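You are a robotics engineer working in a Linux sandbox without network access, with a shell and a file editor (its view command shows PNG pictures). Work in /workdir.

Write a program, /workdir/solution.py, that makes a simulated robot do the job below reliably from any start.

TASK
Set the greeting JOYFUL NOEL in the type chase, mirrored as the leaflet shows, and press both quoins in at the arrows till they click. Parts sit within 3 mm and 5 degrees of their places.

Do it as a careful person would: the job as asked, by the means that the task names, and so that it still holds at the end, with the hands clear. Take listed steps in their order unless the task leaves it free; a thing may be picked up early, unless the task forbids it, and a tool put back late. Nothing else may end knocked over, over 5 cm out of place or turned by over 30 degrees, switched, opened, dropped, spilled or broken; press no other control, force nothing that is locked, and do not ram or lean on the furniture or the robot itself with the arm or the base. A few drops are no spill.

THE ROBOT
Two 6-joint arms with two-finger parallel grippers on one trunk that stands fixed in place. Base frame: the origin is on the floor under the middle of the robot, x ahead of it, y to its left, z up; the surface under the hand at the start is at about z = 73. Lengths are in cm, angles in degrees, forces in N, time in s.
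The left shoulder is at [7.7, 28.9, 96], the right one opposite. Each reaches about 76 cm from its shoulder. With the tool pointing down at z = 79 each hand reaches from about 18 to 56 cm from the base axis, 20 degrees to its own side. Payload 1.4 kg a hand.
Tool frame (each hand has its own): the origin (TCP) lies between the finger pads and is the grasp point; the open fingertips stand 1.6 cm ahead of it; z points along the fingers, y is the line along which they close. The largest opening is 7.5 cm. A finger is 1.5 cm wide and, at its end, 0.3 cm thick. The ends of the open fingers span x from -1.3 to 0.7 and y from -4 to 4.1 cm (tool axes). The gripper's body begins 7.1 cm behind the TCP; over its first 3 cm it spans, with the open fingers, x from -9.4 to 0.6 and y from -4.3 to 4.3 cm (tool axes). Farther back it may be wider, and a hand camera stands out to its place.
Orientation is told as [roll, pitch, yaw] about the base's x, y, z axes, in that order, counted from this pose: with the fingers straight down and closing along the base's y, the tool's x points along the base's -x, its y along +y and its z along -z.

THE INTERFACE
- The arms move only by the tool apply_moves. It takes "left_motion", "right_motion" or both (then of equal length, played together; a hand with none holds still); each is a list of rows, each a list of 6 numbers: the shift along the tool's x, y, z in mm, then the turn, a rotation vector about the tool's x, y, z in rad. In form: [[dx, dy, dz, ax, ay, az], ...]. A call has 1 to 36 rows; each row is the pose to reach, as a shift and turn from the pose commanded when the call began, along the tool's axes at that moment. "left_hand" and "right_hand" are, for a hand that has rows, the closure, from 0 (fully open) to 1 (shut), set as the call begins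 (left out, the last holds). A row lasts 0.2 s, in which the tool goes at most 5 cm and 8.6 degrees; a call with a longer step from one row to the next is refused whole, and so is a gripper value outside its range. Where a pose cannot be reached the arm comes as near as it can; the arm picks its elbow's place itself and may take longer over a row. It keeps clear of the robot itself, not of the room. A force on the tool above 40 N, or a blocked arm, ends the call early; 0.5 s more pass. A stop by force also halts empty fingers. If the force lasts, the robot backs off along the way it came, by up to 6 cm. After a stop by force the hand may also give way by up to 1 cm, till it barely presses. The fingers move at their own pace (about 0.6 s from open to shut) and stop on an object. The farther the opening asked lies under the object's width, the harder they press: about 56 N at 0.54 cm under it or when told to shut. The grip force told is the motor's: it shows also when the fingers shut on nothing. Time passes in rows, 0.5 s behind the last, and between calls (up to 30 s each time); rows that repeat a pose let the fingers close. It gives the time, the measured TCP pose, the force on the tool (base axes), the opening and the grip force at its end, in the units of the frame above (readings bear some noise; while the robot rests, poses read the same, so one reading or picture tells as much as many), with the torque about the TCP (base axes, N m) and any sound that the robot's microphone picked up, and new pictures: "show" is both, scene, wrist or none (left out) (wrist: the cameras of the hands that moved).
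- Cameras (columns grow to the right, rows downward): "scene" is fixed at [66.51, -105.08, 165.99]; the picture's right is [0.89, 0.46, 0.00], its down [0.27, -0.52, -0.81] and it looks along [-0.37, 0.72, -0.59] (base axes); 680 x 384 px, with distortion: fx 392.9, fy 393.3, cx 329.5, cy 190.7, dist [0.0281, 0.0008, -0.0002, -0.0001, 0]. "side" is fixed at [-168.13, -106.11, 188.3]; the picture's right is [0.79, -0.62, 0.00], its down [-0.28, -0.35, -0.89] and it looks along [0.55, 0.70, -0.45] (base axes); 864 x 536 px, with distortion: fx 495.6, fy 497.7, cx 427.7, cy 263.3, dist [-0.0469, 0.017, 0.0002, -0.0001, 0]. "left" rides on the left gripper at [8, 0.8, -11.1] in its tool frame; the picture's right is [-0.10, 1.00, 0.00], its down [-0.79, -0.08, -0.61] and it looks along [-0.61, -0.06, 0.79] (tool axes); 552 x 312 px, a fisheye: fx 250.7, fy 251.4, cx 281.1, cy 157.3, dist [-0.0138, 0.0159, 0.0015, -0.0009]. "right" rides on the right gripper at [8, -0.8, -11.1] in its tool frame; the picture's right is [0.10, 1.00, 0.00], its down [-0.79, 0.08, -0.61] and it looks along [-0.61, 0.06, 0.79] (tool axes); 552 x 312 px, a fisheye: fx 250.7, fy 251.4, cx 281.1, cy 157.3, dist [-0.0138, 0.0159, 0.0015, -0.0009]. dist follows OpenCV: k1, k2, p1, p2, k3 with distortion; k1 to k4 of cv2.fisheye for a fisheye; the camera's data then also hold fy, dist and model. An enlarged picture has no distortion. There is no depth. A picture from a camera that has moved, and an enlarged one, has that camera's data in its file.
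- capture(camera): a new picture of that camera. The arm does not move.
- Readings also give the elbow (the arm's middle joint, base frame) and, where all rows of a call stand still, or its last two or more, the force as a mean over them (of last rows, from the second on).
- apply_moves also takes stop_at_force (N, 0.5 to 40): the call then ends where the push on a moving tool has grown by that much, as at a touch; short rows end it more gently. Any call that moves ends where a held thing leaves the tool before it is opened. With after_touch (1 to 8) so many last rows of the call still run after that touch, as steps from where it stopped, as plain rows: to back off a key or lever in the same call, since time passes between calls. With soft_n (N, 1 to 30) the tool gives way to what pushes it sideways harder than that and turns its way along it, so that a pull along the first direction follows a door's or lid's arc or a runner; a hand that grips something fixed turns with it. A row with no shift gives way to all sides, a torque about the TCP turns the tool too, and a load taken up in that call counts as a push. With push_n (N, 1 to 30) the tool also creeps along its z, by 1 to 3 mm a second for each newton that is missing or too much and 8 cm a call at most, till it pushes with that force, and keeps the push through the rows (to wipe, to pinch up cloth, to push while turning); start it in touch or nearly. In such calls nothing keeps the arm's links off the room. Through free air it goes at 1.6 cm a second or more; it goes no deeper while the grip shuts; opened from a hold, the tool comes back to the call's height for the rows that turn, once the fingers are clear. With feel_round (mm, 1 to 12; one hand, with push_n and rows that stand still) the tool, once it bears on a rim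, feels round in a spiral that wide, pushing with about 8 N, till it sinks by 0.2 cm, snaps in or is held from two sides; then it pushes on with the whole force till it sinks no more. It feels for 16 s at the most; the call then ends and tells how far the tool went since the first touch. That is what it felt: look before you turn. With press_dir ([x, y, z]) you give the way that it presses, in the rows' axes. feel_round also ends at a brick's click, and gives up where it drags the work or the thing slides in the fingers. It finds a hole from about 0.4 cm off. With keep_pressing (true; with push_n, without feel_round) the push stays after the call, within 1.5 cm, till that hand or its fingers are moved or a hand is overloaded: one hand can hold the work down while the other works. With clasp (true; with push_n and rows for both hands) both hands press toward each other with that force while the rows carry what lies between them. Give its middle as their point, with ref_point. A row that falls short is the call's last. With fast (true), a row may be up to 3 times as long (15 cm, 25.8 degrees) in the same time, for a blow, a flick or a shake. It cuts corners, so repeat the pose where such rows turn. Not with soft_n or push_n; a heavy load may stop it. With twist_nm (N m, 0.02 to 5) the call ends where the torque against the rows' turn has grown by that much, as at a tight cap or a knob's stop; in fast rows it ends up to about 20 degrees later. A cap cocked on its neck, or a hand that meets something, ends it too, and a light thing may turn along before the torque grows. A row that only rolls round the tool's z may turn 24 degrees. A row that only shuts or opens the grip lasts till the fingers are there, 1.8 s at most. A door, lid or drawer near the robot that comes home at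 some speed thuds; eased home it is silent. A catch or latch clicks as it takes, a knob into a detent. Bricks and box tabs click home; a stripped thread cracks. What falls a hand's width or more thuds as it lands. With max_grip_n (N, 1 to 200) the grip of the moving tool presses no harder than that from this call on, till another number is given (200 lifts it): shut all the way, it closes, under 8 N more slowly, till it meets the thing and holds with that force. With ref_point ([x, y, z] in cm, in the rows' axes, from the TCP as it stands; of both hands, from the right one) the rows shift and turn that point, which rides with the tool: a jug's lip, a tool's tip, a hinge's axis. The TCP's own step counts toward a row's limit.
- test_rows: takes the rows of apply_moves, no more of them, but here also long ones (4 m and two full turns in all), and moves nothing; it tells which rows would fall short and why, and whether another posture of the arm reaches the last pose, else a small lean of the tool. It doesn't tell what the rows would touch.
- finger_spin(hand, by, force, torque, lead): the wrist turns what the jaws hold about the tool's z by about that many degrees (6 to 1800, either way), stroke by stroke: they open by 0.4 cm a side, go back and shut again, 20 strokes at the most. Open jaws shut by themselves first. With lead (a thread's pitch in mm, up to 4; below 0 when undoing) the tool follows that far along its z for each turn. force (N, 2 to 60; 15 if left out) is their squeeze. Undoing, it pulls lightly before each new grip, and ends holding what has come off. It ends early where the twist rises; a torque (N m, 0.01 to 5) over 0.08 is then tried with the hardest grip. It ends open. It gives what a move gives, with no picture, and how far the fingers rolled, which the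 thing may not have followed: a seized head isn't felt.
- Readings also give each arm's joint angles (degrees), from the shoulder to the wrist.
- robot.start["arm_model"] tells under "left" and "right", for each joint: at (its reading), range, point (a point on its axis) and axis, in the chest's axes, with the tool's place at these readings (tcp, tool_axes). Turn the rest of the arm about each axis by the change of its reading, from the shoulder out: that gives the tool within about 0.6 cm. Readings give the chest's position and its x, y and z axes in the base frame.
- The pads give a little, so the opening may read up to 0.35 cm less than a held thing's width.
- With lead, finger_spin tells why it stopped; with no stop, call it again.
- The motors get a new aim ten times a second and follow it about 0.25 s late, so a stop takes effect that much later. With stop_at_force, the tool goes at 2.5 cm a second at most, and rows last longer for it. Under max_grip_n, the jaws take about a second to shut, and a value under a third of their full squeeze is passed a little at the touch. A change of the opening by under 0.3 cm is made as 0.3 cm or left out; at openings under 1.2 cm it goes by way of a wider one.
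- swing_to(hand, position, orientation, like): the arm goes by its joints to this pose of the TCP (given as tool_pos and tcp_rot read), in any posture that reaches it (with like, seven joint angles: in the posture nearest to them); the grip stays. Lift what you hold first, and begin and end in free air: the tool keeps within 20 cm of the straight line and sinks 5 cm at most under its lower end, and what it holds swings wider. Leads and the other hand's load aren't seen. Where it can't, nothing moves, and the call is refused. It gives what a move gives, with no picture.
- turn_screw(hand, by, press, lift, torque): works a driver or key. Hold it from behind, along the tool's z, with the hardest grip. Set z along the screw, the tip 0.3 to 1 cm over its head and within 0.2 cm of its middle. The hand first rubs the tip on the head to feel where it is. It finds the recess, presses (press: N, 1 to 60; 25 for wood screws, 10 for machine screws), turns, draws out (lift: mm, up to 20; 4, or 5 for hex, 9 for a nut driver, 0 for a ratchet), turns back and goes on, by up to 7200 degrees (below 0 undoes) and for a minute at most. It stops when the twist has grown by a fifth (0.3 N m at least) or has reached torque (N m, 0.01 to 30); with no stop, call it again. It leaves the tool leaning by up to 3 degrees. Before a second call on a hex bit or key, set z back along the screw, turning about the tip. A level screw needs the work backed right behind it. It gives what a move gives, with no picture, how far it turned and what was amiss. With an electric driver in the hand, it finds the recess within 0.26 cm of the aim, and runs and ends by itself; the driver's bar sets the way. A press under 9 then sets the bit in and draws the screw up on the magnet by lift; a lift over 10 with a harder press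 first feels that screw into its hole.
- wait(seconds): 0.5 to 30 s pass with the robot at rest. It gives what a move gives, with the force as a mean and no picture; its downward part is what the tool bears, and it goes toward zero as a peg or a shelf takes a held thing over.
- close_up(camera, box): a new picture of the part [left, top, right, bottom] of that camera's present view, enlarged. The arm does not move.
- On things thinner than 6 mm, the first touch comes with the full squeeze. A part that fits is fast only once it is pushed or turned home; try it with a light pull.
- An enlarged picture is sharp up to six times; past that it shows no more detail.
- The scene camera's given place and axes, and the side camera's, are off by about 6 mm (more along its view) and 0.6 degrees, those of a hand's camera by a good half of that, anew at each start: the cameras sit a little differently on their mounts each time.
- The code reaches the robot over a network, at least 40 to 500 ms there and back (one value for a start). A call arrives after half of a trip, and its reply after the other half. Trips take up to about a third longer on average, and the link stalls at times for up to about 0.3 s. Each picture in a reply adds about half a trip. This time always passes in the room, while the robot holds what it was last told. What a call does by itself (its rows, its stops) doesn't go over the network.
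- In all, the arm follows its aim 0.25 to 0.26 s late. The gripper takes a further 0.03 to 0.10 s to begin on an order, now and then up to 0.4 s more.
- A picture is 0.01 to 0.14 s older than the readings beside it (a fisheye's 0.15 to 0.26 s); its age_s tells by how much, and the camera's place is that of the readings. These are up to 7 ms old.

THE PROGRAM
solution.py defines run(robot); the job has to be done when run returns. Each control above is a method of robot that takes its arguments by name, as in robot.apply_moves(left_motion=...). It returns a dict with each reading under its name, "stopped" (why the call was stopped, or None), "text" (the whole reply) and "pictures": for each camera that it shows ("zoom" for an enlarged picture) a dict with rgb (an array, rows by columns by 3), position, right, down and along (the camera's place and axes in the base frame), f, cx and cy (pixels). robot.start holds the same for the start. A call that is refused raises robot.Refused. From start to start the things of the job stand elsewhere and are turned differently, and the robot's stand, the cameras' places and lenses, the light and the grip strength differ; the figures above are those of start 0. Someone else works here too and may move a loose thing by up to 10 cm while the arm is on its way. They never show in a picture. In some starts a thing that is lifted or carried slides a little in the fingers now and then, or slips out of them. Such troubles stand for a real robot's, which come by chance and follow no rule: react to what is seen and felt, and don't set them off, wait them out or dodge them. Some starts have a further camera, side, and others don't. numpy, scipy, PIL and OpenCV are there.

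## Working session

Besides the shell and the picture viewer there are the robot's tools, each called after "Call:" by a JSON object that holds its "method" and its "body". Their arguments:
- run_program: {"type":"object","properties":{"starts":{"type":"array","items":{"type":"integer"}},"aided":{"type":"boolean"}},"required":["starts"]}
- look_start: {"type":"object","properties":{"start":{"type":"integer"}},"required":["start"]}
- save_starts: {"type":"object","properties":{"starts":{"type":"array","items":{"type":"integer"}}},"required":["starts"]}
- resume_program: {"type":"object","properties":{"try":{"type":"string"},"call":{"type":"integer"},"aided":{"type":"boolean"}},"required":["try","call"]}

Start 0 reads:
time: 0.0
left_tool_pos: [31.76, 10.05, 95.7]
left_tcp_rot: [-0.3, 0.0, -0.2]
left_force: [-0.2, 0.0, -0.9]
left_torque: [-0.01, 0.01, 0.02]
left_grip_width: 7.49
left_grip_force: 0.0
left_joint angles: [33.4, 19.7, 0.0, 86.6, 73.5, 89.7, 33.2]
left_elbow: [15.1, 24.0, 120.91]
right_tool_pos: [31.5, -53.72, 95.65]
right_tcp_rot: [-0.7, -0.1, -0.1]
right_force: [0.2, 0.2, -0.2]
right_torque: [-0.01, -0.02, 0.02]
right_grip_width: 7.49
right_grip_force: 0.1
right_joint angles: [-38.2, 23.9, 0.0, 80.8, 74.7, 90.5, -38.1]
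right_elbow: [16.03, -37.91, 120.08]
chest position: [0.02, -0.02, 96.0]
chest axes: [[1.0, 0.0, 0.0], [0.0, 1.0, 0.0], [0.0, 0.0, 1.0]]
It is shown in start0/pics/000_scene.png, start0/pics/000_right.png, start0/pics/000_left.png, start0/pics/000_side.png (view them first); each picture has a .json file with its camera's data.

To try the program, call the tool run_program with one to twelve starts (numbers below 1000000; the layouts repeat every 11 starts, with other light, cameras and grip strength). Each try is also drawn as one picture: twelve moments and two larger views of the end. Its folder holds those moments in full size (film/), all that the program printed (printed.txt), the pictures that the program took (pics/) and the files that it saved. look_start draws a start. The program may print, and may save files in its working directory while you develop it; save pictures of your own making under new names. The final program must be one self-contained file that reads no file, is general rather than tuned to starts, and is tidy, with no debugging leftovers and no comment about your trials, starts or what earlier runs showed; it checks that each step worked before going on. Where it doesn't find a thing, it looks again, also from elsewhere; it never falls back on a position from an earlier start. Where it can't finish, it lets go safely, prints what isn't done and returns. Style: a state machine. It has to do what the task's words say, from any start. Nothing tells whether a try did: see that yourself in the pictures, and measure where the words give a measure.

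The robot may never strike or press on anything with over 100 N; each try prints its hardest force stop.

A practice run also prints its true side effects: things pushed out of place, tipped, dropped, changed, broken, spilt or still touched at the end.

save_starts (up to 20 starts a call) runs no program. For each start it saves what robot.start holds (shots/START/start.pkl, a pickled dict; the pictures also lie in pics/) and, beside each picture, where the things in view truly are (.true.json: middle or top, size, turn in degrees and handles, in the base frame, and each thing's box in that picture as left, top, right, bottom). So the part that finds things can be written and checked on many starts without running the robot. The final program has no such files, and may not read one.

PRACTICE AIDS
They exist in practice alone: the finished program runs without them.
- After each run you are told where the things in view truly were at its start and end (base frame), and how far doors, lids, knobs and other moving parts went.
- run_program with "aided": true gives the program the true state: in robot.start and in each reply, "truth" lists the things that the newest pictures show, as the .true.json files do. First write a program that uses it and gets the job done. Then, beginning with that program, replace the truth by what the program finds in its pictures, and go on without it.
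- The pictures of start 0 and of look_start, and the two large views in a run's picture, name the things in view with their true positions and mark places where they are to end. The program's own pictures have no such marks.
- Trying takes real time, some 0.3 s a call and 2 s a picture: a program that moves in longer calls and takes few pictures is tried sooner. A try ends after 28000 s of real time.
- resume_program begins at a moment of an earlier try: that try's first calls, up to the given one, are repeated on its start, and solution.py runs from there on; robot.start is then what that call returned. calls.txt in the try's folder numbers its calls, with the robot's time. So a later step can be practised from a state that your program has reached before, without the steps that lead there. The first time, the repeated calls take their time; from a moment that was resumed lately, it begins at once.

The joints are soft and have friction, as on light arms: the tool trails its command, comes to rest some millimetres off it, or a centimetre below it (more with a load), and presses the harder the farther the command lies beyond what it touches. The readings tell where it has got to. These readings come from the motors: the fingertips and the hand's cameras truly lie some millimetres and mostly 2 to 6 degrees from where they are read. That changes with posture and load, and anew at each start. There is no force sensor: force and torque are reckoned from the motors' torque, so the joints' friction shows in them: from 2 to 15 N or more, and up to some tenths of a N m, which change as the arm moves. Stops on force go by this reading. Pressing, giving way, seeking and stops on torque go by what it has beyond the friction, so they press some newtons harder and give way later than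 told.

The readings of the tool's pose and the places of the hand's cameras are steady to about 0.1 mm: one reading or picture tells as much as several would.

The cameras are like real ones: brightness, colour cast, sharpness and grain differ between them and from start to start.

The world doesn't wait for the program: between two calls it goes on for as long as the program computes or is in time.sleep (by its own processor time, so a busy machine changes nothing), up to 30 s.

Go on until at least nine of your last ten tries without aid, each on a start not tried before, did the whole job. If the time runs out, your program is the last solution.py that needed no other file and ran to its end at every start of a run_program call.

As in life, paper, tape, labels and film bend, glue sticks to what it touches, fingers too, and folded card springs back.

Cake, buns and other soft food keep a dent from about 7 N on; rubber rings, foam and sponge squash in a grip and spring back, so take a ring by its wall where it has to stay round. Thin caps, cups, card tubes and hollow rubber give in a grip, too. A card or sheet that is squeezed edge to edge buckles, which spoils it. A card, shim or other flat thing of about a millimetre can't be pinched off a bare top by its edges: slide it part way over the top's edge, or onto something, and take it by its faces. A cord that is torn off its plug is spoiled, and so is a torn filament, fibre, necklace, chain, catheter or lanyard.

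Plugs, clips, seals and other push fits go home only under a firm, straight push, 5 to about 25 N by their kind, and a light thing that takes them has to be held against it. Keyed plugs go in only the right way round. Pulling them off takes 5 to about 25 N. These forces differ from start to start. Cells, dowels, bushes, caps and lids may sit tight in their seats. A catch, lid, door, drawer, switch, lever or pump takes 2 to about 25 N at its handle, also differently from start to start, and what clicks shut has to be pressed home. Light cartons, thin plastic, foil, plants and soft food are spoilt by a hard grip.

```bash
cd /workdir; ls -laR . | head -60; for f in start0/pics/*.json; do echo $f; cat $f; echo; done; nproc; python3 -c "import cv2, numpy, scipy; print(cv2.__version__, numpy.__version__, scipy.__version__)"
```

```text
.:
total 16
drwxr-xr-x  4 agent agent 4096 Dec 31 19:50 .
drwxr-xr-x 22 root  root  4096 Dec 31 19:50 ..
drwxr-xr-x  2 agent agent 4096 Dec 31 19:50 pics
drwxr-xr-x  3 agent agent 4096 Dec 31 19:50 start0

./pics:
total 8
drwxr-xr-x 2 agent agent 4096 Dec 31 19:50 .
drwxr-xr-x 4 agent agent 4096 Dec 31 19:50 ..

./start0:
total 12
drwxr-xr-x 3 agent agent 4096 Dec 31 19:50 .
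drwxr-xr-x 4 agent agent 4096 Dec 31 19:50 ..
drwxr-xr-x 2 agent agent 4096 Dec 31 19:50 pics

./start0/pics:
total 1408
drwxr-xr-x 2 agent agent   4096 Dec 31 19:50 .
drwxr-xr-x 3 agent agent   4096 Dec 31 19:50 ..
-rw-r--r-- 1 agent agent    275 Jan  1  1970 000_left.json
-rw-r--r-- 1 agent agent 212749 Jan  1  1970 000_left.png
-rw-r--r-- 1 agent agent    272 Jan  1  1970 000_right.json
-rw-r--r-- 1 agent agent 240269 Jan  1  1970 000_right.png
-rw-r--r-- 1 agent agent    272 Jan  1  1970 000_scene.json
-rw-r--r-- 1 agent agent 375942 Jan  1  1970 000_scene.png
-rw-r--r-- 1 agent agent    276 Jan  1  1970 000_side.json
-rw-r--r-- 1 agent agent 584845 Jan  1  1970 000_side.png
start0/pics/000_left.json
{"position": [23.82, 10.92, 106.72], "right": [0.1012, 0.9949, -0.0055], "down": [0.7874, -0.0766, 0.6117], "along": [0.6081, -0.0662, -0.7911], "f": 250.7, "cx": 281.1, "cy": 157.3, "fy": 251.4, "dist": [-0.0138, 0.0159, 0.0015, -0.0009], "model": "fisheye", "age_s": 0.213}
start0/pics/000_right.json
{"position": [23.4, -54.4, 106.87], "right": [-0.0964, 0.9953, -0.0128], "down": [0.7863, 0.084, 0.6121], "along": [0.6103, 0.0489, -0.7906], "f": 250.7, "cx": 281.1, "cy": 157.3, "fy": 251.4, "dist": [-0.0138, 0.0159, 0.0015, -0.0009], "model": "fisheye", "age_s": 0.207}
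start0/pics/000_scene.json
{"position": [66.51, -105.08, 165.99], "right": [0.8902, 0.4556, 0.0], "down": [0.2672, -0.522, -0.81], "along": [-0.369, 0.7211, -0.5864], "f": 392.9, "cx": 329.5, "cy": 190.7, "fy": 393.3, "dist": [0.0281, 0.0008, -0.0002, -0.0001, 0], "model": "radial", "age_s": 0.072}
start0/pics/000_side.json
{"position": [-168.13, -106.11, 188.3], "right": [0.7854, -0.619, 0.0], "down": [-0.2771, -0.3515, -0.8942], "along": [0.5536, 0.7023, -0.4476], "f": 495.6, "cx": 427.7, "cy": 263.3, "fy": 497.7, "dist": [-0.0469, 0.017, 0.0002, -0.0001, 0], "model": "radial", "age_s": 0.091}
2
4.12.0 2.3.5 1.16.1
```

View /workdir/start0/pics/000_scene.png

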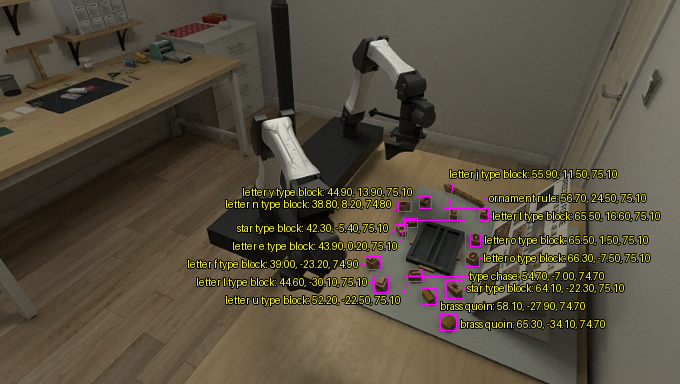

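View /workdir/start0/pics/000_right.png

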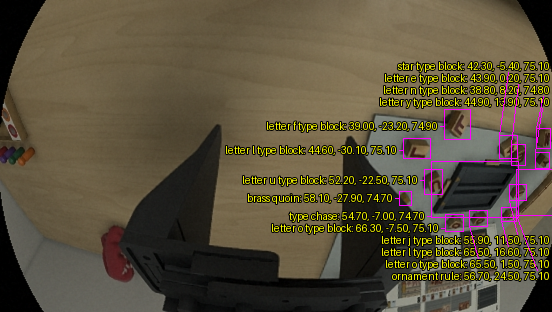

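View /workdir/start0/pics/000_left.png

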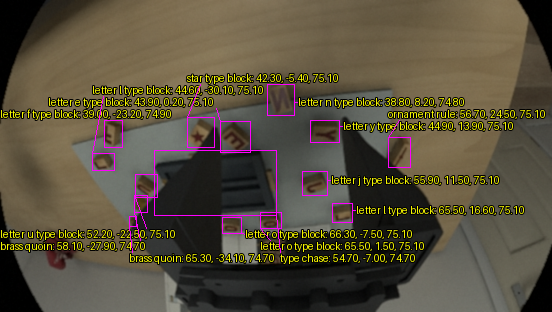

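View /workdir/start0/pics/000_side.png

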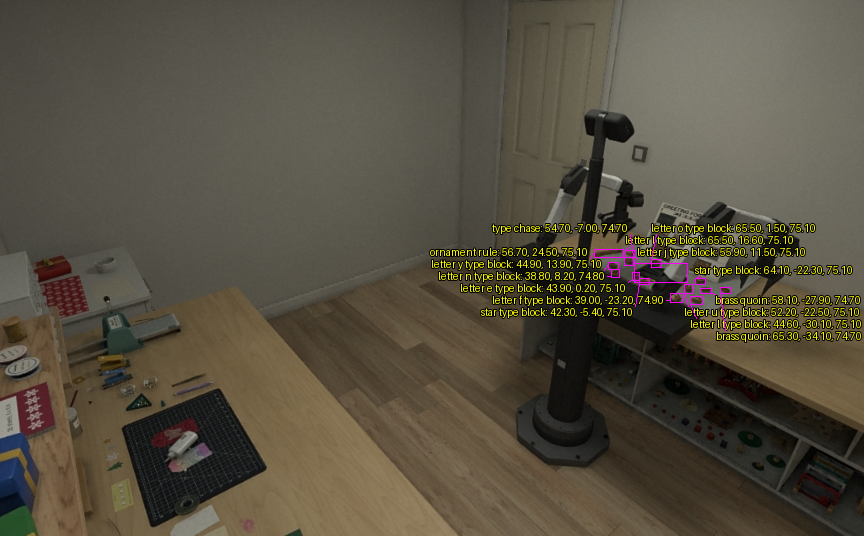

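Call:
{"method": "save_starts", "body": {"starts": [0,1,2,3,4,5,6,7,8,9,10]}}

```text
shots/0: start.pkl, pics/000_scene.true.json, pics/000_right.true.json, pics/000_left.true.json, pics/000_side.true.json
shots/1: start.pkl, pics/000_scene.true.json, pics/000_right.true.json, pics/000_left.true.json, pics/000_side.true.json
shots/2: start.pkl, pics/000_scene.true.json, pics/000_right.true.json, pics/000_left.true.json, pics/000_side.true.json
shots/3: start.pkl, pics/000_scene.true.json, pics/000_right.true.json, pics/000_left.true.json, pics/000_side.true.json
shots/4: start.pkl, pics/000_scene.true.json, pics/000_right.true.json, pics/000_left.true.json, pics/000_side.true.json
shots/5: start.pkl, pics/000_scene.true.json, pics/000_right.true.json, pics/000_left.true.json, pics/000_side.true.json
shots/6: start.pkl, pics/000_scene.true.json, pics/000_right.true.json, pics/000_left.true.json, pics/000_side.true.json
shots/7: start.pkl, pics/000_scene.true.json, pics/000_right.true.json, pics/000_left.true.json, pics/000_side.true.json
shots/8: start.pkl, pics/000_scene.true.json, pics/000_right.true.json, pics/000_left.true.json, pics/000_side.true.json
shots/9: start.pkl, pics/000_scene.true.json, pics/000_right.true.json, pics/000_left.true.json, pics/000_side.true.json
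shots/10: start.pkl, pics/000_scene.true.json, pics/000_right.true.json, pics/000_left.true.json, pics/000_side.true.json
```

Call:
{"method": "look_start", "body": {"start": 1}}

```text
time: 0.0
left_tool_pos: [32.01, 53.21, 95.62]
left_tcp_rot: [0.8, -0.1, 0.1]
left_force: [0.5, -0.9, -0.1]
left_torque: [-0.03, 0.0, 0.01]
left_grip_width: 7.5
left_grip_force: 0.0
left_joint angles: [-37.1, 24.1, 0.0, 80.6, 74.7, 90.6, -37.0]
left_elbow: [16.2, 37.69, 120.1]
right_tool_pos: [26.72, -45.63, 101.87]
right_tcp_rot: [-1.0, -0.3, -0.1]
right_force: [0.1, -0.4, -0.2]
right_torque: [-0.02, 0.0, -0.02]
right_grip_width: 7.5
right_grip_force: 0.0
right_joint angles: [-31.5, 5.0, 0.0, 90.5, 83.7, 90.7, -31.4]
right_elbow: [9.72, -32.18, 122.31]
chest position: [-0.02, 0.01, 96.0]
chest axes: [[1.0, 0.0, 0.0], [0.0, 1.0, 0.0], [0.0, 0.0, 1.0]]
pictures: runs/002_start1/pics/000_scene.png, runs/002_start1/pics/000_right.png, runs/002_start1/pics/000_left.png, runs/002_start1/pics/000_side.png
```

```bash
cd /workdir; ls -R shots/0 runs; cat shots/0/pics/000_scene.true.json; echo; python3 -c "
import pickle
d=pickle.load(open('shots/0/start.pkl','rb'))
for k,v in d.items():
    if k=='pictures':
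        for c,p in v.items(): print(c,{a:(b if a!='rgb' else b.shape) for a,b in p.items()})
    else: print(k,repr(v))
"
```

```text
runs:
002_start1

runs/002_start1:
pics

runs/002_start1/pics:
000_left.json
000_left.png
000_right.json
000_right.png
000_scene.json
000_scene.png
000_side.json
000_side.png

shots/0:
pics
start.pkl

shots/0/pics:
000_left.json
000_left.png
000_left.true.json
000_right.json
000_right.png
000_right.true.json
000_scene.json
000_scene.png
000_scene.true.json
000_side.json
000_side.png
000_side.true.json
{"time_s": 0.0, "things": [{"name": "letter j type block", "centre": [55.9, 11.5, 75.1], "size": [2.6, 3.8, 2.3], "yaw": 15.0, "tilt": 0, "foot_top_z": [73.9, 76.2], "box": [449, 209, 457, 220]}, {"name": "letter o type block", "centre": [66.3, -7.5, 75.1], "size": [2.6, 3.8, 2.3], "yaw": -19.0, "tilt": 0, "foot_top_z": [73.9, 76.2], "box": [465, 251, 479, 266]}, {"name": "letter y type block", "centre": [44.9, 13.9, 75.1], "size": [2.6, 3.8, 2.3], "yaw": -12.0, "tilt": 0, "foot_top_z": [73.9, 76.2], "box": [419, 196, 431, 208]}, {"name": "letter f type block", "centre": [39.0, -23.2, 74.9], "size": [2.6, 3.8, 2.3], "yaw": -116.0, "tilt": 22, "foot_top_z": [72.9, 76.8], "box": [365, 256, 380, 269]}, {"name": "letter u type block", "centre": [52.2, -22.5, 75.1], "size": [2.6, 3.8, 2.3], "yaw": -54.0, "tilt": 0, "foot_top_z": [73.9, 76.2], "box": [407, 269, 422, 281]}, {"name": "letter l type block", "centre": [65.5, 16.6, 75.1], "size": [2.6, 3.8, 2.3], "yaw": 4.0, "tilt": 0, "foot_top_z": [73.9, 76.2], "box": [479, 208, 488, 220]}, {"name": "star type block", "centre": [64.1, -22.3, 75.1], "size": [2.6, 3.8, 2.3], "yaw": -122.0, "tilt": 0, "foot_top_z": [73.9, 76.2], "box": [446, 280, 463, 298]}, {"name": "letter n type block", "centre": [38.8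, 8.2, 74.8], "size": [2.6, 3.8, 2.3], "yaw": 98.0, "tilt": 22, "foot_top_z": [72.9, 76.6], "box": [398, 201, 411, 211]}, {"name": "letter o type block", "centre": [65.5, 1.5, 75.1], "size": [2.6, 3.8, 2.3], "yaw": 7.0, "tilt": 0, "foot_top_z": [73.9, 76.2], "box": [470, 233, 480, 246]}, {"name": "letter e type block", "centre": [43.9, 0.2, 75.1], "size": [2.6, 3.8, 2.3], "yaw": 120.0, "tilt": 0, "foot_top_z": [73.9, 76.2], "box": [404, 218, 417, 227]}, {"name": "letter l type block", "centre": [44.6, -30.1, 75.1], "size": [2.6, 3.8, 2.3], "yaw": 0.0, "tilt": 0, "foot_top_z": [73.9, 76.2], "box": [374, 275, 388, 292]}, {"name": "star type block", "centre": [42.3, -5.4, 75.1], "size": [2.6, 3.8, 2.3], "yaw": -138.0, "tilt": 0, "foot_top_z": [73.9, 76.2], "box": [395, 224, 407, 237]}, {"name": "ornament rule", "centre": [56.7, 24.5, 75.1], "size": [17.2, 1.2, 2.3], "yaw": -22.0, "tilt": 0, "foot_top_z": [73.9, 76.2], "box": [443, 183, 485, 208]}, {"name": "brass quoin", "centre": [58.1, -27.9, 74.7], "size": [1.6, 3.8, 2.5], "yaw": 53.0, "tilt": 90, "foot_top_z": [73.9, 75.5], "box": [421, 288, 436, 304]}, {"name": "brass quoin", "centre": [65.3, -34.1, 74.7], "size": [1.6, 3.8, 2.5], "yaw": -22.0, "tilt": 90, "foot_top_z": [73.9, 75.5], "box": [440, 314, 456, 330]}, {"name": "type chase", "centre": [54.7, -7.0, 74.7], "size": [20.6, 14.1, 1.6], "yaw": -90.0, "tilt": 0, "foot_top_z": [73.9, 75.5], "box": [405, 220, 465, 276]}]}
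stopped None
text 'time: 0.0\nleft_tool_pos: [31.76, 10.05, 95.7]\nleft_tcp_rot: [-0.3, 0.0, -0.2]\nleft_force: [-0.2, 0.0, -0.9]\nleft_torque: [-0.01, 0.01, 0.02]\nleft_grip_width: 7.49\nleft_grip_force: 0.0\nleft_joint angles: [33.4, 19.7, 0.0, 86.6, 73.5, 89.7, 33.2]\nleft_elbow: [15.1, 24.0, 120.91]\nright_tool_pos: [31.5, -53.72, 95.65]\nright_tcp_rot: [-0.7, -0.1, -0.1]\nright_force: [0.2, 0.2, -0.2]\nright_torque: [-0.01, -0.02, 0.02]\nright_grip_width: 7.49\nright_grip_force: 0.1\nright_joint angles: [-38.2, 23.9, 0.0, 80.8, 74.7, 90.5, -38.1]\nright_elbow: [16.03, -37.91, 120.08]\nchest position: [0.02, -0.02, 96.0]\nchest axes: [[1.0, 0.0, 0.0], [0.0, 1.0, 0.0], [0.0, 0.0, 1.0]]'
time 0.0
left_tool_pos [31.76, 10.05, 95.7]
left_tcp_rot [-0.3, 0.0, -0.2]
left_force [-0.2, 0.0, -0.9]
left_torque [-0.01, 0.01, 0.02]
left_grip_width 7.49
left_grip_force 0.0
left_joint angles [33.4, 19.7, 0.0, 86.6, 73.5, 89.7, 33.2]
left_elbow [15.1, 24.0, 120.91]
right_tool_pos [31.5, -53.72, 95.65]
right_tcp_rot [-0.7, -0.1, -0.1]
right_force [0.2, 0.2, -0.2]
right_torque [-0.01, -0.02, 0.02]
right_grip_width 7.49
right_grip_force 0.1
right_joint angles [-38.2, 23.9, 0.0, 80.8, 74.7, 90.5, -38.1]
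right_elbow [16.03, -37.91, 120.08]
chest position [0.02, -0.02, 96.0]
chest axes [[1.0, 0.0, 0.0], [0.0, 1.0, 0.0], [0.0, 0.0, 1.0]]
scene {'position': array([  66.51, -105.08,  165.99]), 'right': array([0.8902, 0.4556, 0.    ]), 'down': array([ 0.2672, -0.522 , -0.81  ]), 'along': array([-0.369 ,  0.7211, -0.5864]), 'f': 392.9, 'cx': 329.5, 'cy': 190.7, 'fy': 393.3, 'dist': array([ 0.0281,  0.0008, -0.0002, -0.0001,  0.    ]), 'model': 'radial', 'age_s': 0.072, 'rgb': (384, 680, 3)}
right {'position': array([ 23.4 , -54.4 , 106.87]), 'right': array([-0.0964,  0.9953, -0.0128]), 'down': array([0.7863, 0.084 , 0.6121]), 'along': array([ 0.6103,  0.0489, -0.7906]), 'f': 250.7, 'cx': 281.1, 'cy': 157.3, 'fy': 251.4, 'dist': array([-0.0138,  0.0159,  0.0015, -0.0009]), 'model': 'fisheye', 'age_s': 0.207, 'rgb': (312, 552, 3)}
left {'position': array([ 23.82,  10.92, 106.72]), 'right': array([ 0.1012,  0.9949, -0.0055]), 'down': array([ 0.7874, -0.0766,  0.6117]), 'along': array([ 0.6081, -0.0662, -0.7911]), 'f': 250.7, 'cx': 281.1, 'cy': 157.3, 'fy': 251.4, 'dist': array([-0.0138,  0.0159,  0.0015, -0.0009]), 'model': 'fisheye', 'age_s': 0.213, 'rgb': (312, 552, 3)}
side {'position': array([-168.13, -106.11,  188.3 ]), 'right': array([ 0.7854, -0.619 ,  0.    ]), 'down': array([-0.2771, -0.3515, -0.8942]), 'along': array([ 0.5536,  0.7023, -0.4476]), 'f': 495.6, 'cx': 427.7, 'cy': 263.3, 'fy': 497.7, 'dist': array([-0.0469,  0.017 ,  0.0002, -0.0001,  0.    ]), 'model': 'radial', 'age_s': 0.091, 'rgb': (536, 864, 3)}
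arm_model {'left': {'at': [33.4, 19.73, 0.0, 86.59, 73.51, 89.74, 33.2], 'range': [[-148.0, 173.0], [-88.0, 118.0], [0.0, 0.0], [2.0, 175.0], [-88.0, 88.0], [2.0, 178.0], [-118.0, 118.0]], 'point': [[6.0, 30.0, -4.09], [7.67, 28.9, 0.0], [7.67, 28.9, 0.0], [15.11, 23.99, 24.85], [36.14, 10.12, 23.72], [39.46, 7.93, 16.34], [36.16, 10.09, 12.79]], 'axis': [[0.0, 0.0, -1.0], [0.5505, 0.8348, 0.0], [0.0, 0.0, 0.0], [0.5505, 0.8348, 0.0], [0.5505, 0.8348, 0.0], [0.8348, -0.5505, 0.003], [0.0, 0.0054, 1.0]], 'slides': [False, False, False, False, False, False, False], 'tcp': [31.77, 10.03, -0.31], 'tool_axes': [[-1.0, 0.0035, -0.0001], [0.0035, 1.0, -0.0054], [0.0, -0.0054, -1.0]]}, 'right': {'at': [-38.19, 23.92, 0.0, 80.82, 74.72, 90.5, -38.11], 'range': [[-148.0, 173.0], [-88.0, 118.0], [0.0, 0.0], [2.0, 175.0], [-88.0, 88.0], [2.0, 178.0], [-118.0, 118.0]], 'point': [[6.0, -30.0, -4.09], [7.57, -31.23, 0.0], [7.57, -31.23, 0.0], [15.99, -37.85, 24.13], [35.81, -53.45, 23.7], [38.97, -55.93, 16.34], [35.87, -53.54, 12.77]], 'axis': [[0.0, 0.0, 1.0], [0.6183, 0.786, 0.0], [0.0, 0.0, 0.0], [0.6183, 0.786, 0.0], [0.6183, 0.786, 0.0], [-0.7859, 0.6182, -0.0094], [0.002, -0.0127, -0.9999]], 'slides': [False, False, False, False, False, False, False], 'tcp': [31.5, -53.7, -0.34], 'tool_axes': [[-1.0, 0.0014, -0.0021], [0.0014, 0.9999, -0.0127], [0.002, -0.0127, -0.9999]]}}
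```

View /workdir/runs/002_start1/pics/000_scene.png

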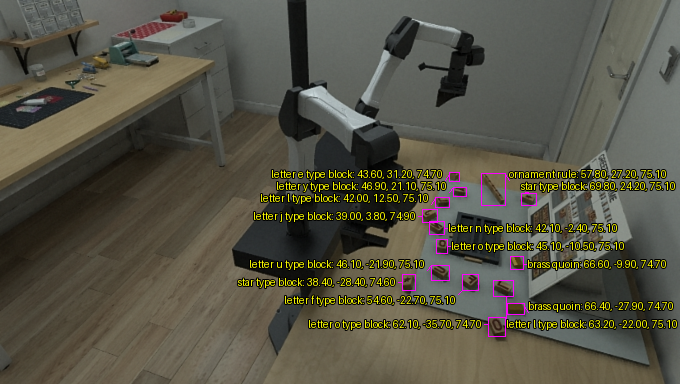

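```bash
cd /workdir; python3 -c "
import json,glob,pickle
for s in range(11):
    seen={}
    for f in glob.glob(f'shots/{s}/pics/*.true.json'):
        for t in json.load(open(f))['things']:
            seen[(t['name'],tuple(t['centre']))]=t
    d=pickle.load(open(f'shots/{s}/start.pkl','rb'))
    print('START',s,list(d['pictures']), d['left_tool_pos'],d['right_tool_pos'],d['chest position'], d['pictures']['scene']['position'])
    for k in sorted(seen):
        t=seen[k]; print('  ',t['name'][:14].ljust(14),t['centre'],t['size'],t['yaw'],t['tilt'],t['foot_top_z'],{a:b for a,b in t.items() if a not in ('name','centre','size','yaw','tilt','foot_top_z','box')} or '')
"
```

```text
START 0 ['scene', 'right', 'left', 'side'] [31.76, 10.05, 95.7] [31.5, -53.72, 95.65] [0.02, -0.02, 96.0] [  66.51 -105.08  165.99]
   brass quoin    [58.1, -27.9, 74.7] [1.6, 3.8, 2.5] 53.0 90 [73.9, 75.5] 
   brass quoin    [65.3, -34.1, 74.7] [1.6, 3.8, 2.5] -22.0 90 [73.9, 75.5] 
   letter e type  [43.9, 0.2, 75.1] [2.6, 3.8, 2.3] 120.0 0 [73.9, 76.2] 
   letter f type  [39.0, -23.2, 74.9] [2.6, 3.8, 2.3] -116.0 22 [72.9, 76.8] 
   letter j type  [55.9, 11.5, 75.1] [2.6, 3.8, 2.3] 15.0 0 [73.9, 76.2] 
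   letter l type  [44.6, -30.1, 75.1] [2.6, 3.8, 2.3] 0.0 0 [73.9, 76.2] 
   letter l type  [65.5, 16.6, 75.1] [2.6, 3.8, 2.3] 4.0 0 [73.9, 76.2] 
   letter n type  [38.8, 8.2, 74.8] [2.6, 3.8, 2.3] 98.0 22 [72.9, 76.6] 
   letter o type  [65.5, 1.5, 75.1] [2.6, 3.8, 2.3] 7.0 0 [73.9, 76.2] 
   letter o type  [66.3, -7.5, 75.1] [2.6, 3.8, 2.3] -19.0 0 [73.9, 76.2] 
   letter u type  [52.2, -22.5, 75.1] [2.6, 3.8, 2.3] -54.0 0 [73.9, 76.2] 
   letter y type  [44.9, 13.9, 75.1] [2.6, 3.8, 2.3] -12.0 0 [73.9, 76.2] 
   ornament rule  [56.7, 24.5, 75.1] [17.2, 1.2, 2.3] -22.0 0 [73.9, 76.2] 
   star type bloc [42.3, -5.4, 75.1] [2.6, 3.8, 2.3] -138.0 0 [73.9, 76.2] 
   star type bloc [64.1, -22.3, 75.1] [2.6, 3.8, 2.3] -122.0 0 [73.9, 76.2] 
   type chase     [54.7, -7.0, 74.7] [20.6, 14.1, 1.6] -90.0 0 [73.9, 75.5] 
START 1 ['scene', 'right', 'left', 'side'] [32.01, 53.21, 95.62] [26.72, -45.63, 101.87] [-0.02, 0.01, 96.0] [  47.74 -116.07  166.17]
   brass quoin    [66.4, -27.9, 74.7] [1.6, 3.8, 2.5] 109.0 90 [73.9, 75.5] 
   brass quoin    [66.6, -9.9, 74.7] [1.6, 3.8, 2.5] -162.0 90 [73.9, 75.5] 
   letter e type  [43.6, 31.2, 74.7] [2.6, 3.8, 2.3] 163.0 18 [73.0, 76.5] 
   letter f type  [54.6, -22.7, 75.1] [2.6, 3.8, 2.3] -29.0 0 [73.9, 76.2] 
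   letter j type  [39.0, 3.8, 74.9] [2.6, 3.8, 2.3] -52.0 22 [72.9, 76.8] 
   letter l type  [42.0, 12.5, 75.1] [2.6, 3.8, 2.3] -62.0 0 [73.9, 76.2] 
   letter l type  [63.2, -22.0, 75.1] [2.6, 3.8, 2.3] -108.0 0 [73.9, 76.2] 
   letter n type  [42.1, -2.4, 75.1] [2.6, 3.8, 2.3] -118.0 0 [73.9, 76.2] 
   letter o type  [45.1, -10.5, 75.1] [2.6, 3.8, 2.3] -178.0 0 [73.9, 76.2] 
   letter o type  [62.1, -35.7, 74.7] [2.6, 3.8, 2.3] 28.0 15 [73.0, 76.4] 
   letter u type  [46.1, -21.9, 75.1] [2.6, 3.8, 2.3] 65.0 0 [73.9, 76.2] 
   letter y type  [46.9, 21.1, 75.1] [2.6, 3.8, 2.3] -87.0 0 [73.9, 76.2] 
   ornament rule  [57.8, 27.2, 75.1] [17.2, 1.2, 2.3] -64.0 0 [73.9, 76.2] 
   star type bloc [38.4, -28.4, 74.6] [2.6, 3.8, 2.3] 0.0 25 [72.9, 76.2] 
   star type bloc [69.8, 24.2, 75.1] [2.6, 3.8, 2.3] -110.0 0 [73.9, 76.2] 
START 2 ['scene', 'right', 'left', 'side'] [33.72, 51.16, 95.65] [25.31, -47.12, 101.46] [0.0, -0.01, 96.0] [  83.19 -133.56  168.2 ]
   brass quoin    [64.1, -31.9, 74.7] [1.6, 3.8, 2.5] 118.0 90 [73.9, 75.5] 
   brass quoin    [64.1, -16.5, 74.7] [1.6, 3.8, 2.5] -90.0 90 [73.9, 75.5] 
   letter e type  [52.4, 11.7, 75.1] [2.6, 3.8, 2.3] 115.0 0 [73.9, 76.2] 
   letter f type  [55.4, -32.9, 75.1] [2.6, 3.8, 2.3] 160.0 0 [73.9, 76.2] 
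   letter j type  [39.2, 12.8, 75.0] [2.6, 3.8, 2.3] 122.0 25 [72.9, 77.0] 
   letter l type  [36.9, -1.5, 74.3] [2.6, 3.8, 2.3] 179.0 90 [73.0, 75.6] 
   letter l type  [65.6, 22.9, 75.1] [2.6, 3.8, 2.3] 167.0 0 [73.9, 76.2] 
   letter n type  [39.8, 27.4, 75.1] [2.6, 3.8, 2.3] 48.0 0 [73.9, 76.2] 
   letter o type  [47.7, -27.2, 75.1] [2.6, 3.8, 2.3] -140.0 0 [73.9, 76.2] 
   letter o type  [66.5, -26.1, 75.1] [2.6, 3.8, 2.3] -100.0 0 [73.9, 76.2] 
   letter u type  [49.2, -15.7, 75.1] [2.6, 3.8, 2.3] 124.0 0 [73.9, 76.2] 
   letter y type  [41.5, 6.2, 75.1] [2.6, 3.8, 2.3] 162.0 0 [73.9, 76.2] 
   ornament rule  [65.3, 9.8, 75.1] [17.2, 1.2, 2.3] -90.0 0 [73.9, 76.2] 
   star type bloc [38.6, -13.8, 74.8] [2.6, 3.8, 2.3] -119.0 18 [72.9, 76.6] 
   star type bloc [46.7, 21.3, 75.1] [2.6, 3.8, 2.3] -96.0 0 [73.9, 76.2] 
START 3 ['scene', 'right', 'left', 'side'] [34.43, 19.72, 95.64] [27.47, -45.0, 95.36] [-0.01, -0.01, 95.99] [  49.84 -123.5   135.16]
   brass quoin    [64.0, -27.5, 74.7] [1.6, 3.8, 2.5] 170.0 90 [73.9, 75.5] 
   brass quoin    [66.0, -13.7, 74.7] [1.6, 3.8, 2.5] 58.0 90 [73.9, 75.5] 
   letter e type  [43.0, 3.2, 75.1] [2.6, 3.8, 2.3] -31.0 0 [73.9, 76.2] 
   letter f type  [48.6, -25.1, 75.1] [2.6, 3.8, 2.3] -71.0 0 [73.9, 76.2] 
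   letter j type  [47.1, 23.8, 75.1] [2.6, 3.8, 2.3] -82.0 0 [73.9, 76.2] 
   letter l type  [58.5, -27.8, 75.1] [2.6, 3.8, 2.3] 104.0 0 [73.9, 76.2] 
   letter l type  [65.1, 26.8, 75.1] [2.6, 3.8, 2.3] -176.0 0 [73.9, 76.2] 
   letter n type  [40.0, 30.4, 75.1] [2.6, 3.8, 2.3] 111.0 0 [73.9, 76.2] 
   letter o type  [41.9, -25.1, 75.1] [2.6, 3.8, 2.3] 48.0 0 [73.9, 76.2] 
   letter o type  [49.0, -18.9, 75.1] [2.6, 3.8, 2.3] 30.0 0 [73.9, 76.2] 
   letter u type  [66.2, -2.9, 75.1] [2.6, 3.8, 2.3] 36.0 0 [73.9, 76.2] 
   letter y type  [43.0, 11.4, 75.1] [2.6, 3.8, 2.3] -9.0 0 [73.9, 76.2] 
   ornament rule  [60.7, 25.5, 75.1] [17.2, 1.2, 2.3] -90.0 0 [73.9, 76.2] 
   star type bloc [43.3, -8.2, 75.1] [2.6, 3.8, 2.3] -43.0 0 [73.9, 76.2] 
   star type bloc [47.6, 35.7, 74.9] [2.6, 3.8, 2.3] 168.0 23 [72.9, 76.8] 
   type chase     [54.7, 3.0, 74.7] [20.6, 14.1, 1.6] -90.0 0 [73.9, 75.5] 
START 4 ['scene', 'right', 'left', 'side'] [34.74, 18.17, 95.62] [27.19, -44.72, 100.2] [-0.01, -0.01, 96.0] [  70.29 -109.33  122.82]
   brass quoin    [57.8, -23.0, 74.7] [1.6, 3.8, 2.5] 148.0 90 [73.9, 75.5] 
   brass quoin    [58.1, -33.6, 74.7] [1.6, 3.8, 2.5] -74.0 90 [73.9, 75.5] 
   letter e type  [55.2, 13.0, 75.1] [2.6, 3.8, 2.3] 23.0 0 [73.9, 76.2] 
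   letter f type  [66.0, -21.4, 75.1] [2.6, 3.8, 2.3] -157.0 0 [73.9, 76.2] 
   letter j type  [51.0, 32.7, 74.3] [2.6, 3.8, 2.3] 95.0 90 [73.0, 75.6] 
   letter l type  [39.9, -2.1, 75.1] [2.6, 3.8, 2.3] -21.0 0 [73.9, 76.2] 
   letter l type  [65.7, -4.8, 75.1] [2.6, 3.8, 2.3] -144.0 0 [73.9, 76.2] 
   letter n type  [49.1, 23.1, 75.1] [2.6, 3.8, 2.3] -56.0 0 [73.9, 76.2] 
   letter o type  [41.3, -14.1, 75.1] [2.6, 3.8, 2.3] 90.0 0 [73.9, 76.2] 
   letter o type  [43.1, -31.4, 75.1] [2.6, 3.8, 2.3] 127.0 0 [73.9, 76.2] 
   letter u type  [38.9, -25.1, 74.9] [2.6, 3.8, 2.3] -125.0 21 [72.9, 76.8] 
   letter y type  [43.0, 15.4, 75.1] [2.6, 3.8, 2.3] 73.0 0 [73.9, 76.2] 
   ornament rule  [60.7, 20.5, 75.1] [17.2, 1.2, 2.3] -90.0 0 [73.9, 76.2] 
   star type bloc [43.9, 4.4, 75.1] [2.6, 3.8, 2.3] -40.0 0 [73.9, 76.2] 
   star type bloc [55.4, -15.2, 75.1] [2.6, 3.8, 2.3] -96.0 0 [73.9, 76.2] 
   type chase     [54.7, -2.0, 74.7] [20.6, 14.1, 1.6] -90.0 0 [73.9, 75.5] 
START 5 ['scene', 'right', 'left', 'side'] [32.6, 7.62, 95.7] [24.82, -47.69, 100.11] [0.01, 0.01, 96.0] [  80.13 -102.93  123.47]
   brass quoin    [60.6, -39.8, 74.4] [1.6, 3.8, 2.5] -90.0 83 [72.9, 76.0] 
   brass quoin    [65.0, -21.7, 74.7] [1.6, 3.8, 2.5] 165.0 90 [73.9, 75.5] 
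   letter e type  [42.8, 5.8, 75.1] [2.6, 3.8, 2.3] 13.0 0 [73.9, 76.2] 
   letter f type  [39.9, -13.0, 75.1] [2.6, 3.8, 2.3] 58.0 0 [73.9, 76.2] 
   letter j type  [40.6, 14.1, 75.1] [2.6, 3.8, 2.3] -154.0 0 [73.9, 76.2] 
   letter l type  [41.6, -21.5, 75.1] [2.6, 3.8, 2.3] 82.0 0 [73.9, 76.2] 
   letter l type  [67.5, -36.5, 75.1] [2.6, 3.8, 2.3] 148.0 0 [73.9, 76.2] 
   letter n type  [40.4, 22.1, 75.1] [2.6, 3.8, 2.3] -177.0 0 [73.9, 76.2] 
   letter o type  [40.2, -36.7, 75.1] [2.6, 3.8, 2.3] -96.0 0 [73.9, 76.2] 
   letter o type  [40.8, -29.2, 75.1] [2.6, 3.8, 2.3] -5.0 0 [73.9, 76.2] 
   letter u type  [67.2, -29.4, 75.1] [2.6, 3.8, 2.3] -4.0 0 [73.9, 76.2] 
   letter y type  [41.9, -1.0, 75.1] [2.6, 3.8, 2.3] -34.0 0 [73.9, 76.2] 
   ornament rule  [62.6, 13.5, 75.1] [17.2, 1.2, 2.3] 62.0 0 [73.9, 76.2] 
   star type bloc [52.2, 23.1, 75.1] [2.6, 3.8, 2.3] -86.0 0 [73.9, 76.2] 
   star type bloc [55.6, -36.2, 75.1] [2.6, 3.8, 2.3] -77.0 0 [73.9, 76.2] 
   type chase     [54.7, -7.0, 74.7] [20.6, 14.1, 1.6] -90.0 0 [73.9, 75.5] 
START 6 ['scene', 'right', 'left', 'side'] [31.44, 24.29, 95.61] [29.33, -40.92, 95.27] [-0.01, 0.01, 95.98] [ 84.11 -74.98 161.75]
   brass quoin    [64.2, -25.5, 74.7] [1.6, 3.8, 2.5] -145.0 90 [73.9, 75.5] 
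   brass quoin    [66.9, -18.5, 74.7] [1.6, 3.8, 2.5] 139.0 90 [73.9, 75.5] 
   letter e type  [36.4, 29.7, 74.3] [2.6, 3.8, 2.3] -18.0 90 [73.0, 75.6] 
   letter f type  [36.9, 2.4, 74.3] [2.6, 3.8, 2.3] -11.0 90 [73.0, 75.6] 
   letter j type  [65.8, 32.1, 75.1] [2.6, 3.8, 2.3] 34.0 0 [73.9, 76.2] 
   letter l type  [38.6, -12.6, 74.7] [2.6, 3.8, 2.3] 93.0 20 [73.0, 76.5] 
   letter l type  [55.2, 26.3, 75.1] [2.6, 3.8, 2.3] -117.0 0 [73.9, 76.2] 
   letter n type  [65.3, 6.2, 75.1] [2.6, 3.8, 2.3] -92.0 0 [73.9, 76.2] 
   letter o type  [42.0, -7.3, 75.1] [2.6, 3.8, 2.3] -60.0 0 [73.9, 76.2] 
   letter o type  [56.6, -30.2, 74.7] [2.6, 3.8, 2.3] 152.0 17 [73.0, 76.5] 
   letter u type  [43.0, 9.3, 75.1] [2.6, 3.8, 2.3] -83.0 0 [73.9, 76.2] 
   letter y type  [65.9, 0.4, 75.1] [2.6, 3.8, 2.3] 53.0 0 [73.9, 76.2] 
   ornament rule  [50.4, 34.9, 75.1] [17.2, 1.2, 2.3] 6.0 0 [73.9, 76.2] 
   star type bloc [46.2, -26.9, 75.1] [2.6, 3.8, 2.3] -114.0 0 [73.9, 76.2] 
   star type bloc [64.8, 23.6, 75.1] [2.6, 3.8, 2.3] 80.0 0 [73.9, 76.2] 
   type chase     [54.7, 3.0, 74.7] [20.6, 14.1, 1.6] -90.0 0 [73.9, 75.5] 
START 7 ['scene', 'right', 'left', 'side'] [30.15, 25.72, 98.99] [30.13, -39.82, 95.14] [0.0, 0.0, 96.01] [ 78.   -90.64 146.18]
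   brass quoin    [61.8, -8.7, 74.7] [1.6, 3.8, 2.5] 125.0 90 [73.9, 75.5] 
   brass quoin    [68.6, -19.0, 74.7] [1.6, 3.8, 2.5] -17.0 90 [73.9, 75.5] 
   letter e type  [46.2, 28.4, 75.1] [2.6, 3.8, 2.3] 154.0 0 [73.9, 76.2] 
   letter f type  [39.8, 6.2, 75.1] [2.6, 3.8, 2.3] 71.0 0 [73.9, 76.2] 
   letter j type  [44.9, 41.6, 74.7] [2.6, 3.8, 2.3] 38.0 15 [73.0, 76.4] 
   letter l type  [42.9, -17.0, 75.1] [2.6, 3.8, 2.3] -162.0 0 [73.9, 76.2] 
   letter l type  [56.2, 27.2, 75.1] [2.6, 3.8, 2.3] -36.0 0 [73.9, 76.2] 
   letter n type  [54.0, 21.4, 75.1] [2.6, 3.8, 2.3] 104.0 0 [73.9, 76.2] 
   letter o type  [41.5, -25.2, 74.7] [2.6, 3.8, 2.3] -130.0 18 [72.9, 76.5] 
   letter o type  [65.6, 4.7, 75.1] [2.6, 3.8, 2.3] 61.0 0 [73.9, 76.2] 
   letter u type  [58.3, -25.9, 74.5] [2.6, 3.8, 2.3] 75.0 23 [73.0, 76.1] 
   letter y type  [36.8, 20.3, 74.3] [2.6, 3.8, 2.3] 153.0 90 [73.0, 75.6] 
   ornament rule  [65.0, 38.1, 75.1] [17.2, 1.2, 2.3] 125.0 0 [73.9, 76.2] 
   star type bloc [53.3, 39.0, 75.1] [2.6, 3.8, 2.3] 83.0 0 [73.9, 76.2] 
   star type bloc [65.3, -25.1, 74.8] [2.6, 3.8, 2.3] -30.0 18 [72.9, 76.6] 
   type chase     [54.7, 8.0, 74.7] [20.6, 14.1, 1.6] -90.0 0 [73.9, 75.5] 
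START 8 ['scene', 'right', 'left', 'side'] [24.53, 48.26, 99.64] [27.55, -44.1, 100.19] [0.01, -0.0, 96.0] [  58.82 -111.04  152.68]
   brass quoin    [62.2, -13.8, 74.7] [1.6, 3.8, 2.5] -64.0 90 [73.9, 75.5] 
   brass quoin    [66.2, -3.9, 74.7] [1.6, 3.8, 2.5] 48.0 90 [73.9, 75.5] 
   letter e type  [38.6, 5.1, 74.7] [2.6, 3.8, 2.3] 84.0 20 [73.0, 76.5] 
   letter f type  [67.9, -21.3, 75.1] [2.6, 3.8, 2.3] -22.0 0 [73.9, 76.2] 
   letter j type  [43.2, 29.1, 75.1] [2.6, 3.8, 2.3] 150.0 0 [73.9, 76.2] 
   letter l type  [49.0, 33.8, 75.1] [2.6, 3.8, 2.3] 102.0 0 [73.9, 76.2] 
   letter l type  [60.1, -24.6, 74.9] [2.6, 3.8, 2.3] 130.0 24 [72.9, 76.8] 
   letter n type  [45.1, 39.8, 75.1] [2.6, 3.8, 2.3] -93.0 0 [73.9, 76.2] 
   letter o type  [39.0, -22.3, 74.9] [2.6, 3.8, 2.3] -81.0 24 [72.9, 76.8] 
   letter o type  [41.6, -1.2, 75.1] [2.6, 3.8, 2.3] -104.0 0 [73.9, 76.2] 
   letter u type  [39.1, -14.8, 74.9] [2.6, 3.8, 2.3] 70.0 23 [72.9, 76.9] 
   letter y type  [40.7, 34.6, 75.1] [2.6, 3.8, 2.3] -95.0 0 [73.9, 76.2] 
   ornament rule  [64.2, 36.1, 75.1] [17.2, 1.2, 2.3] -18.0 0 [73.9, 76.2] 
   star type bloc [51.3, -25.0, 74.8] [2.6, 3.8, 2.3] 28.0 19 [72.9, 76.6] 
   star type bloc [66.0, 27.8, 75.1] [2.6, 3.8, 2.3] 92.0 0 [73.9, 76.2] 
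START 9 ['scene', 'right', 'left', 'side'] [30.53, 13.42, 99.22] [33.36, -20.7, 95.6] [0.01, 0.01, 96.0] [  -9.31 -135.84  168.8 ]
   brass quoin    [65.1, -11.2, 74.7] [1.6, 3.8, 2.5] -25.0 90 [73.9, 75.5] 
   brass quoin    [67.8, -19.0, 74.7] [1.6, 3.8, 2.5] 176.0 90 [73.9, 75.5] 
   letter e type  [40.3, 7.5, 75.1] [2.6, 3.8, 2.3] -166.0 0 [73.9, 76.2] 
   letter f type  [54.3, -26.5, 75.1] [2.6, 3.8, 2.3] 151.0 0 [73.9, 76.2] 
   letter j type  [45.1, 20.0, 75.1] [2.6, 3.8, 2.3] 8.0 0 [73.9, 76.2] 
   letter l type  [40.4, 29.4, 75.1] [2.6, 3.8, 2.3] 10.0 0 [73.9, 76.2] 
   letter l type  [44.0, 1.6, 75.1] [2.6, 3.8, 2.3] 67.0 0 [73.9, 76.2] 
   letter n type  [53.6, 15.4, 75.1] [2.6, 3.8, 2.3] 30.0 0 [73.9, 76.2] 
   letter o type  [39.0, -25.4, 74.9] [2.6, 3.8, 2.3] -71.0 22 [72.9, 76.8] 
   letter o type  [68.1, -28.0, 75.1] [2.6, 3.8, 2.3] 15.0 0 [73.9, 76.2] 
   letter u type  [66.3, 2.5, 75.1] [2.6, 3.8, 2.3] -115.0 0 [73.9, 76.2] 
   letter y type  [55.4, 26.5, 75.1] [2.6, 3.8, 2.3] -164.0 0 [73.9, 76.2] 
   ornament rule  [62.4, 18.2, 75.1] [17.2, 1.2, 2.3] 68.0 0 [73.9, 76.2] 
   star type bloc [39.1, 20.5, 74.9] [2.6, 3.8, 2.3] -149.0 27 [72.9, 76.8] 
   star type bloc [42.6, -36.9, 74.3] [2.6, 3.8, 2.3] -151.0 90 [73.0, 75.6] 
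   type chase     [54.7, -2.0, 74.7] [20.6, 14.1, 1.6] -90.0 0 [73.9, 75.5] 
START 10 ['scene', 'right', 'left', 'side'] [30.78, 12.84, 99.13] [31.33, -53.85, 95.7] [-0.0, 0.0, 96.01] [  67.81 -115.48  140.98]
   brass quoin    [60.6, -29.5, 74.7] [1.6, 3.8, 2.5] -170.0 90 [73.9, 75.5] 
   brass quoin    [62.0, -20.3, 74.7] [1.6, 3.8, 2.5] -92.0 90 [73.9, 75.5] 
   letter e type  [52.0, 20.9, 75.1] [2.6, 3.8, 2.3] 69.0 0 [73.9, 76.2] 
   letter f type  [60.9, -37.4, 75.1] [2.6, 3.8, 2.3] -60.0 0 [73.9, 76.2] 
   letter j type  [49.1, 14.5, 75.1] [2.6, 3.8, 2.3] -120.0 0 [73.9, 76.2] 
   letter l type  [42.6, 1.6, 75.1] [2.6, 3.8, 2.3] -135.0 0 [73.9, 76.2] 
   letter l type  [49.8, -39.7, 74.8] [2.6, 3.8, 2.3] 174.0 24 [72.9, 76.7] 
   letter n type  [45.9, 26.0, 74.8] [2.6, 3.8, 2.3] 37.0 18 [72.9, 76.6] 
   letter o type  [45.4, -34.1, 75.1] [2.6, 3.8, 2.3] -4.0 0 [73.9, 76.2] 
   letter o type  [48.0, -28.0, 75.1] [2.6, 3.8, 2.3] -147.0 0 [73.9, 76.2] 
   letter u type  [38.5, -24.8, 74.7] [2.6, 3.8, 2.3] 105.0 18 [73.0, 76.5] 
   letter y type  [39.9, -5.6, 75.1] [2.6, 3.8, 2.3] -13.0 0 [73.9, 76.2] 
   ornament rule  [60.7, 15.5, 75.1] [17.2, 1.2, 2.3] -90.0 0 [73.9, 76.2] 
   star type bloc [53.7, -25.3, 75.1] [2.6, 3.8, 2.3] -123.0 0 [73.9, 76.2] 
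   star type bloc [55.3, 6.7, 75.1] [2.6, 3.8, 2.3] 91.0 0 [73.9, 76.2] 
   type chase     [54.7, -7.0, 74.7] [20.6, 14.1, 1.6] -90.0 0 [73.9, 75.5] 
```

View /workdir/shots/0/pics/000_scene.png

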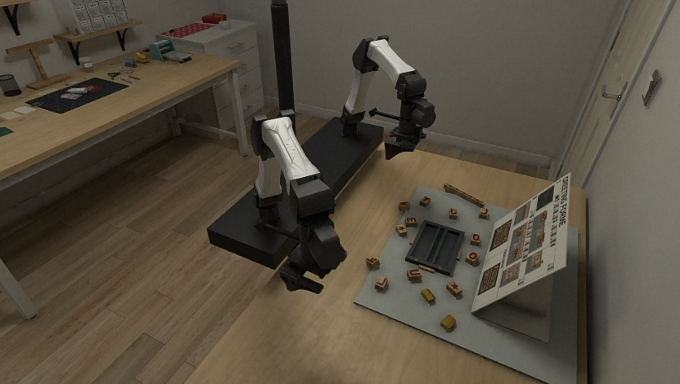

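```bash
mkdir -p /workdir/dev && cd /workdir && cat > solution.py <<'EOF'
import numpy as np
from scipy.spatial.transform import Rotation as Rot
from PIL import Image
R0=np.diag([-1.,1.,-1.])
def rpy(r): return Rot.from_euler('xyz',r,degrees=True).as_matrix()@R0
class Arm:
    def __init__(s,robot,h):
        s.r=robot; s.h=h; st=robot.start
        s.p=np.array(st[h+'_tool_pos'],float); s.R=rpy(st[h+'_tcp_rot'])
    def go(s,p,R,**k):
        p=np.array(p,float)
        d=s.R.T@(p-s.p)*10; rv=Rot.from_matrix(s.R.T@R).as_rotvec()
        n=int(max(1,np.ceil(np.linalg.norm(d)/35),np.ceil(np.degrees(np.linalg.norm(rv))/7)))
        rows=[list(np.r_[d,rv]*(i+1)/n) for i in range(n)]
        o=s.r.apply_moves(**{s.h+'_motion':rows},**k)
        s.p,s.R=p,R
        print(s.h,'cmd',p,o[s.h+'_tool_pos'],o[s.h+'_tcp_rot'],o['stopped']); print(o['text'])
        return o
def run(robot):
    print([a for a in dir(robot) if not a.startswith('_')])
    o=robot.close_up(camera='scene',box=[460,165,590,325]); print(o['text']); print({k:(v if k!='rgb' else v.shape) for k,v in o['pictures']['zoom'].items()})
    o=robot.close_up(camera='scene',box=[390,205,490,290])
    L=Arm(robot,'left')
    L.go([45,-5,95],rpy([0,-45,0]),show='wrist')
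    o=robot.close_up(camera='left',box=[130,0,430,200]); print(o['text']); print({k:(v if k!='rgb' else v.shape) for k,v in o['pictures']['zoom'].items()})
    L.go([52,-7,92],rpy([0,-20,0]),show='wrist')
    L.go([60,-7,88],rpy([0,0,0]),show='both')
    o=robot.close_up(camera='left',box=[130,0,430,200])
EOF
```

```text
(no output)
```

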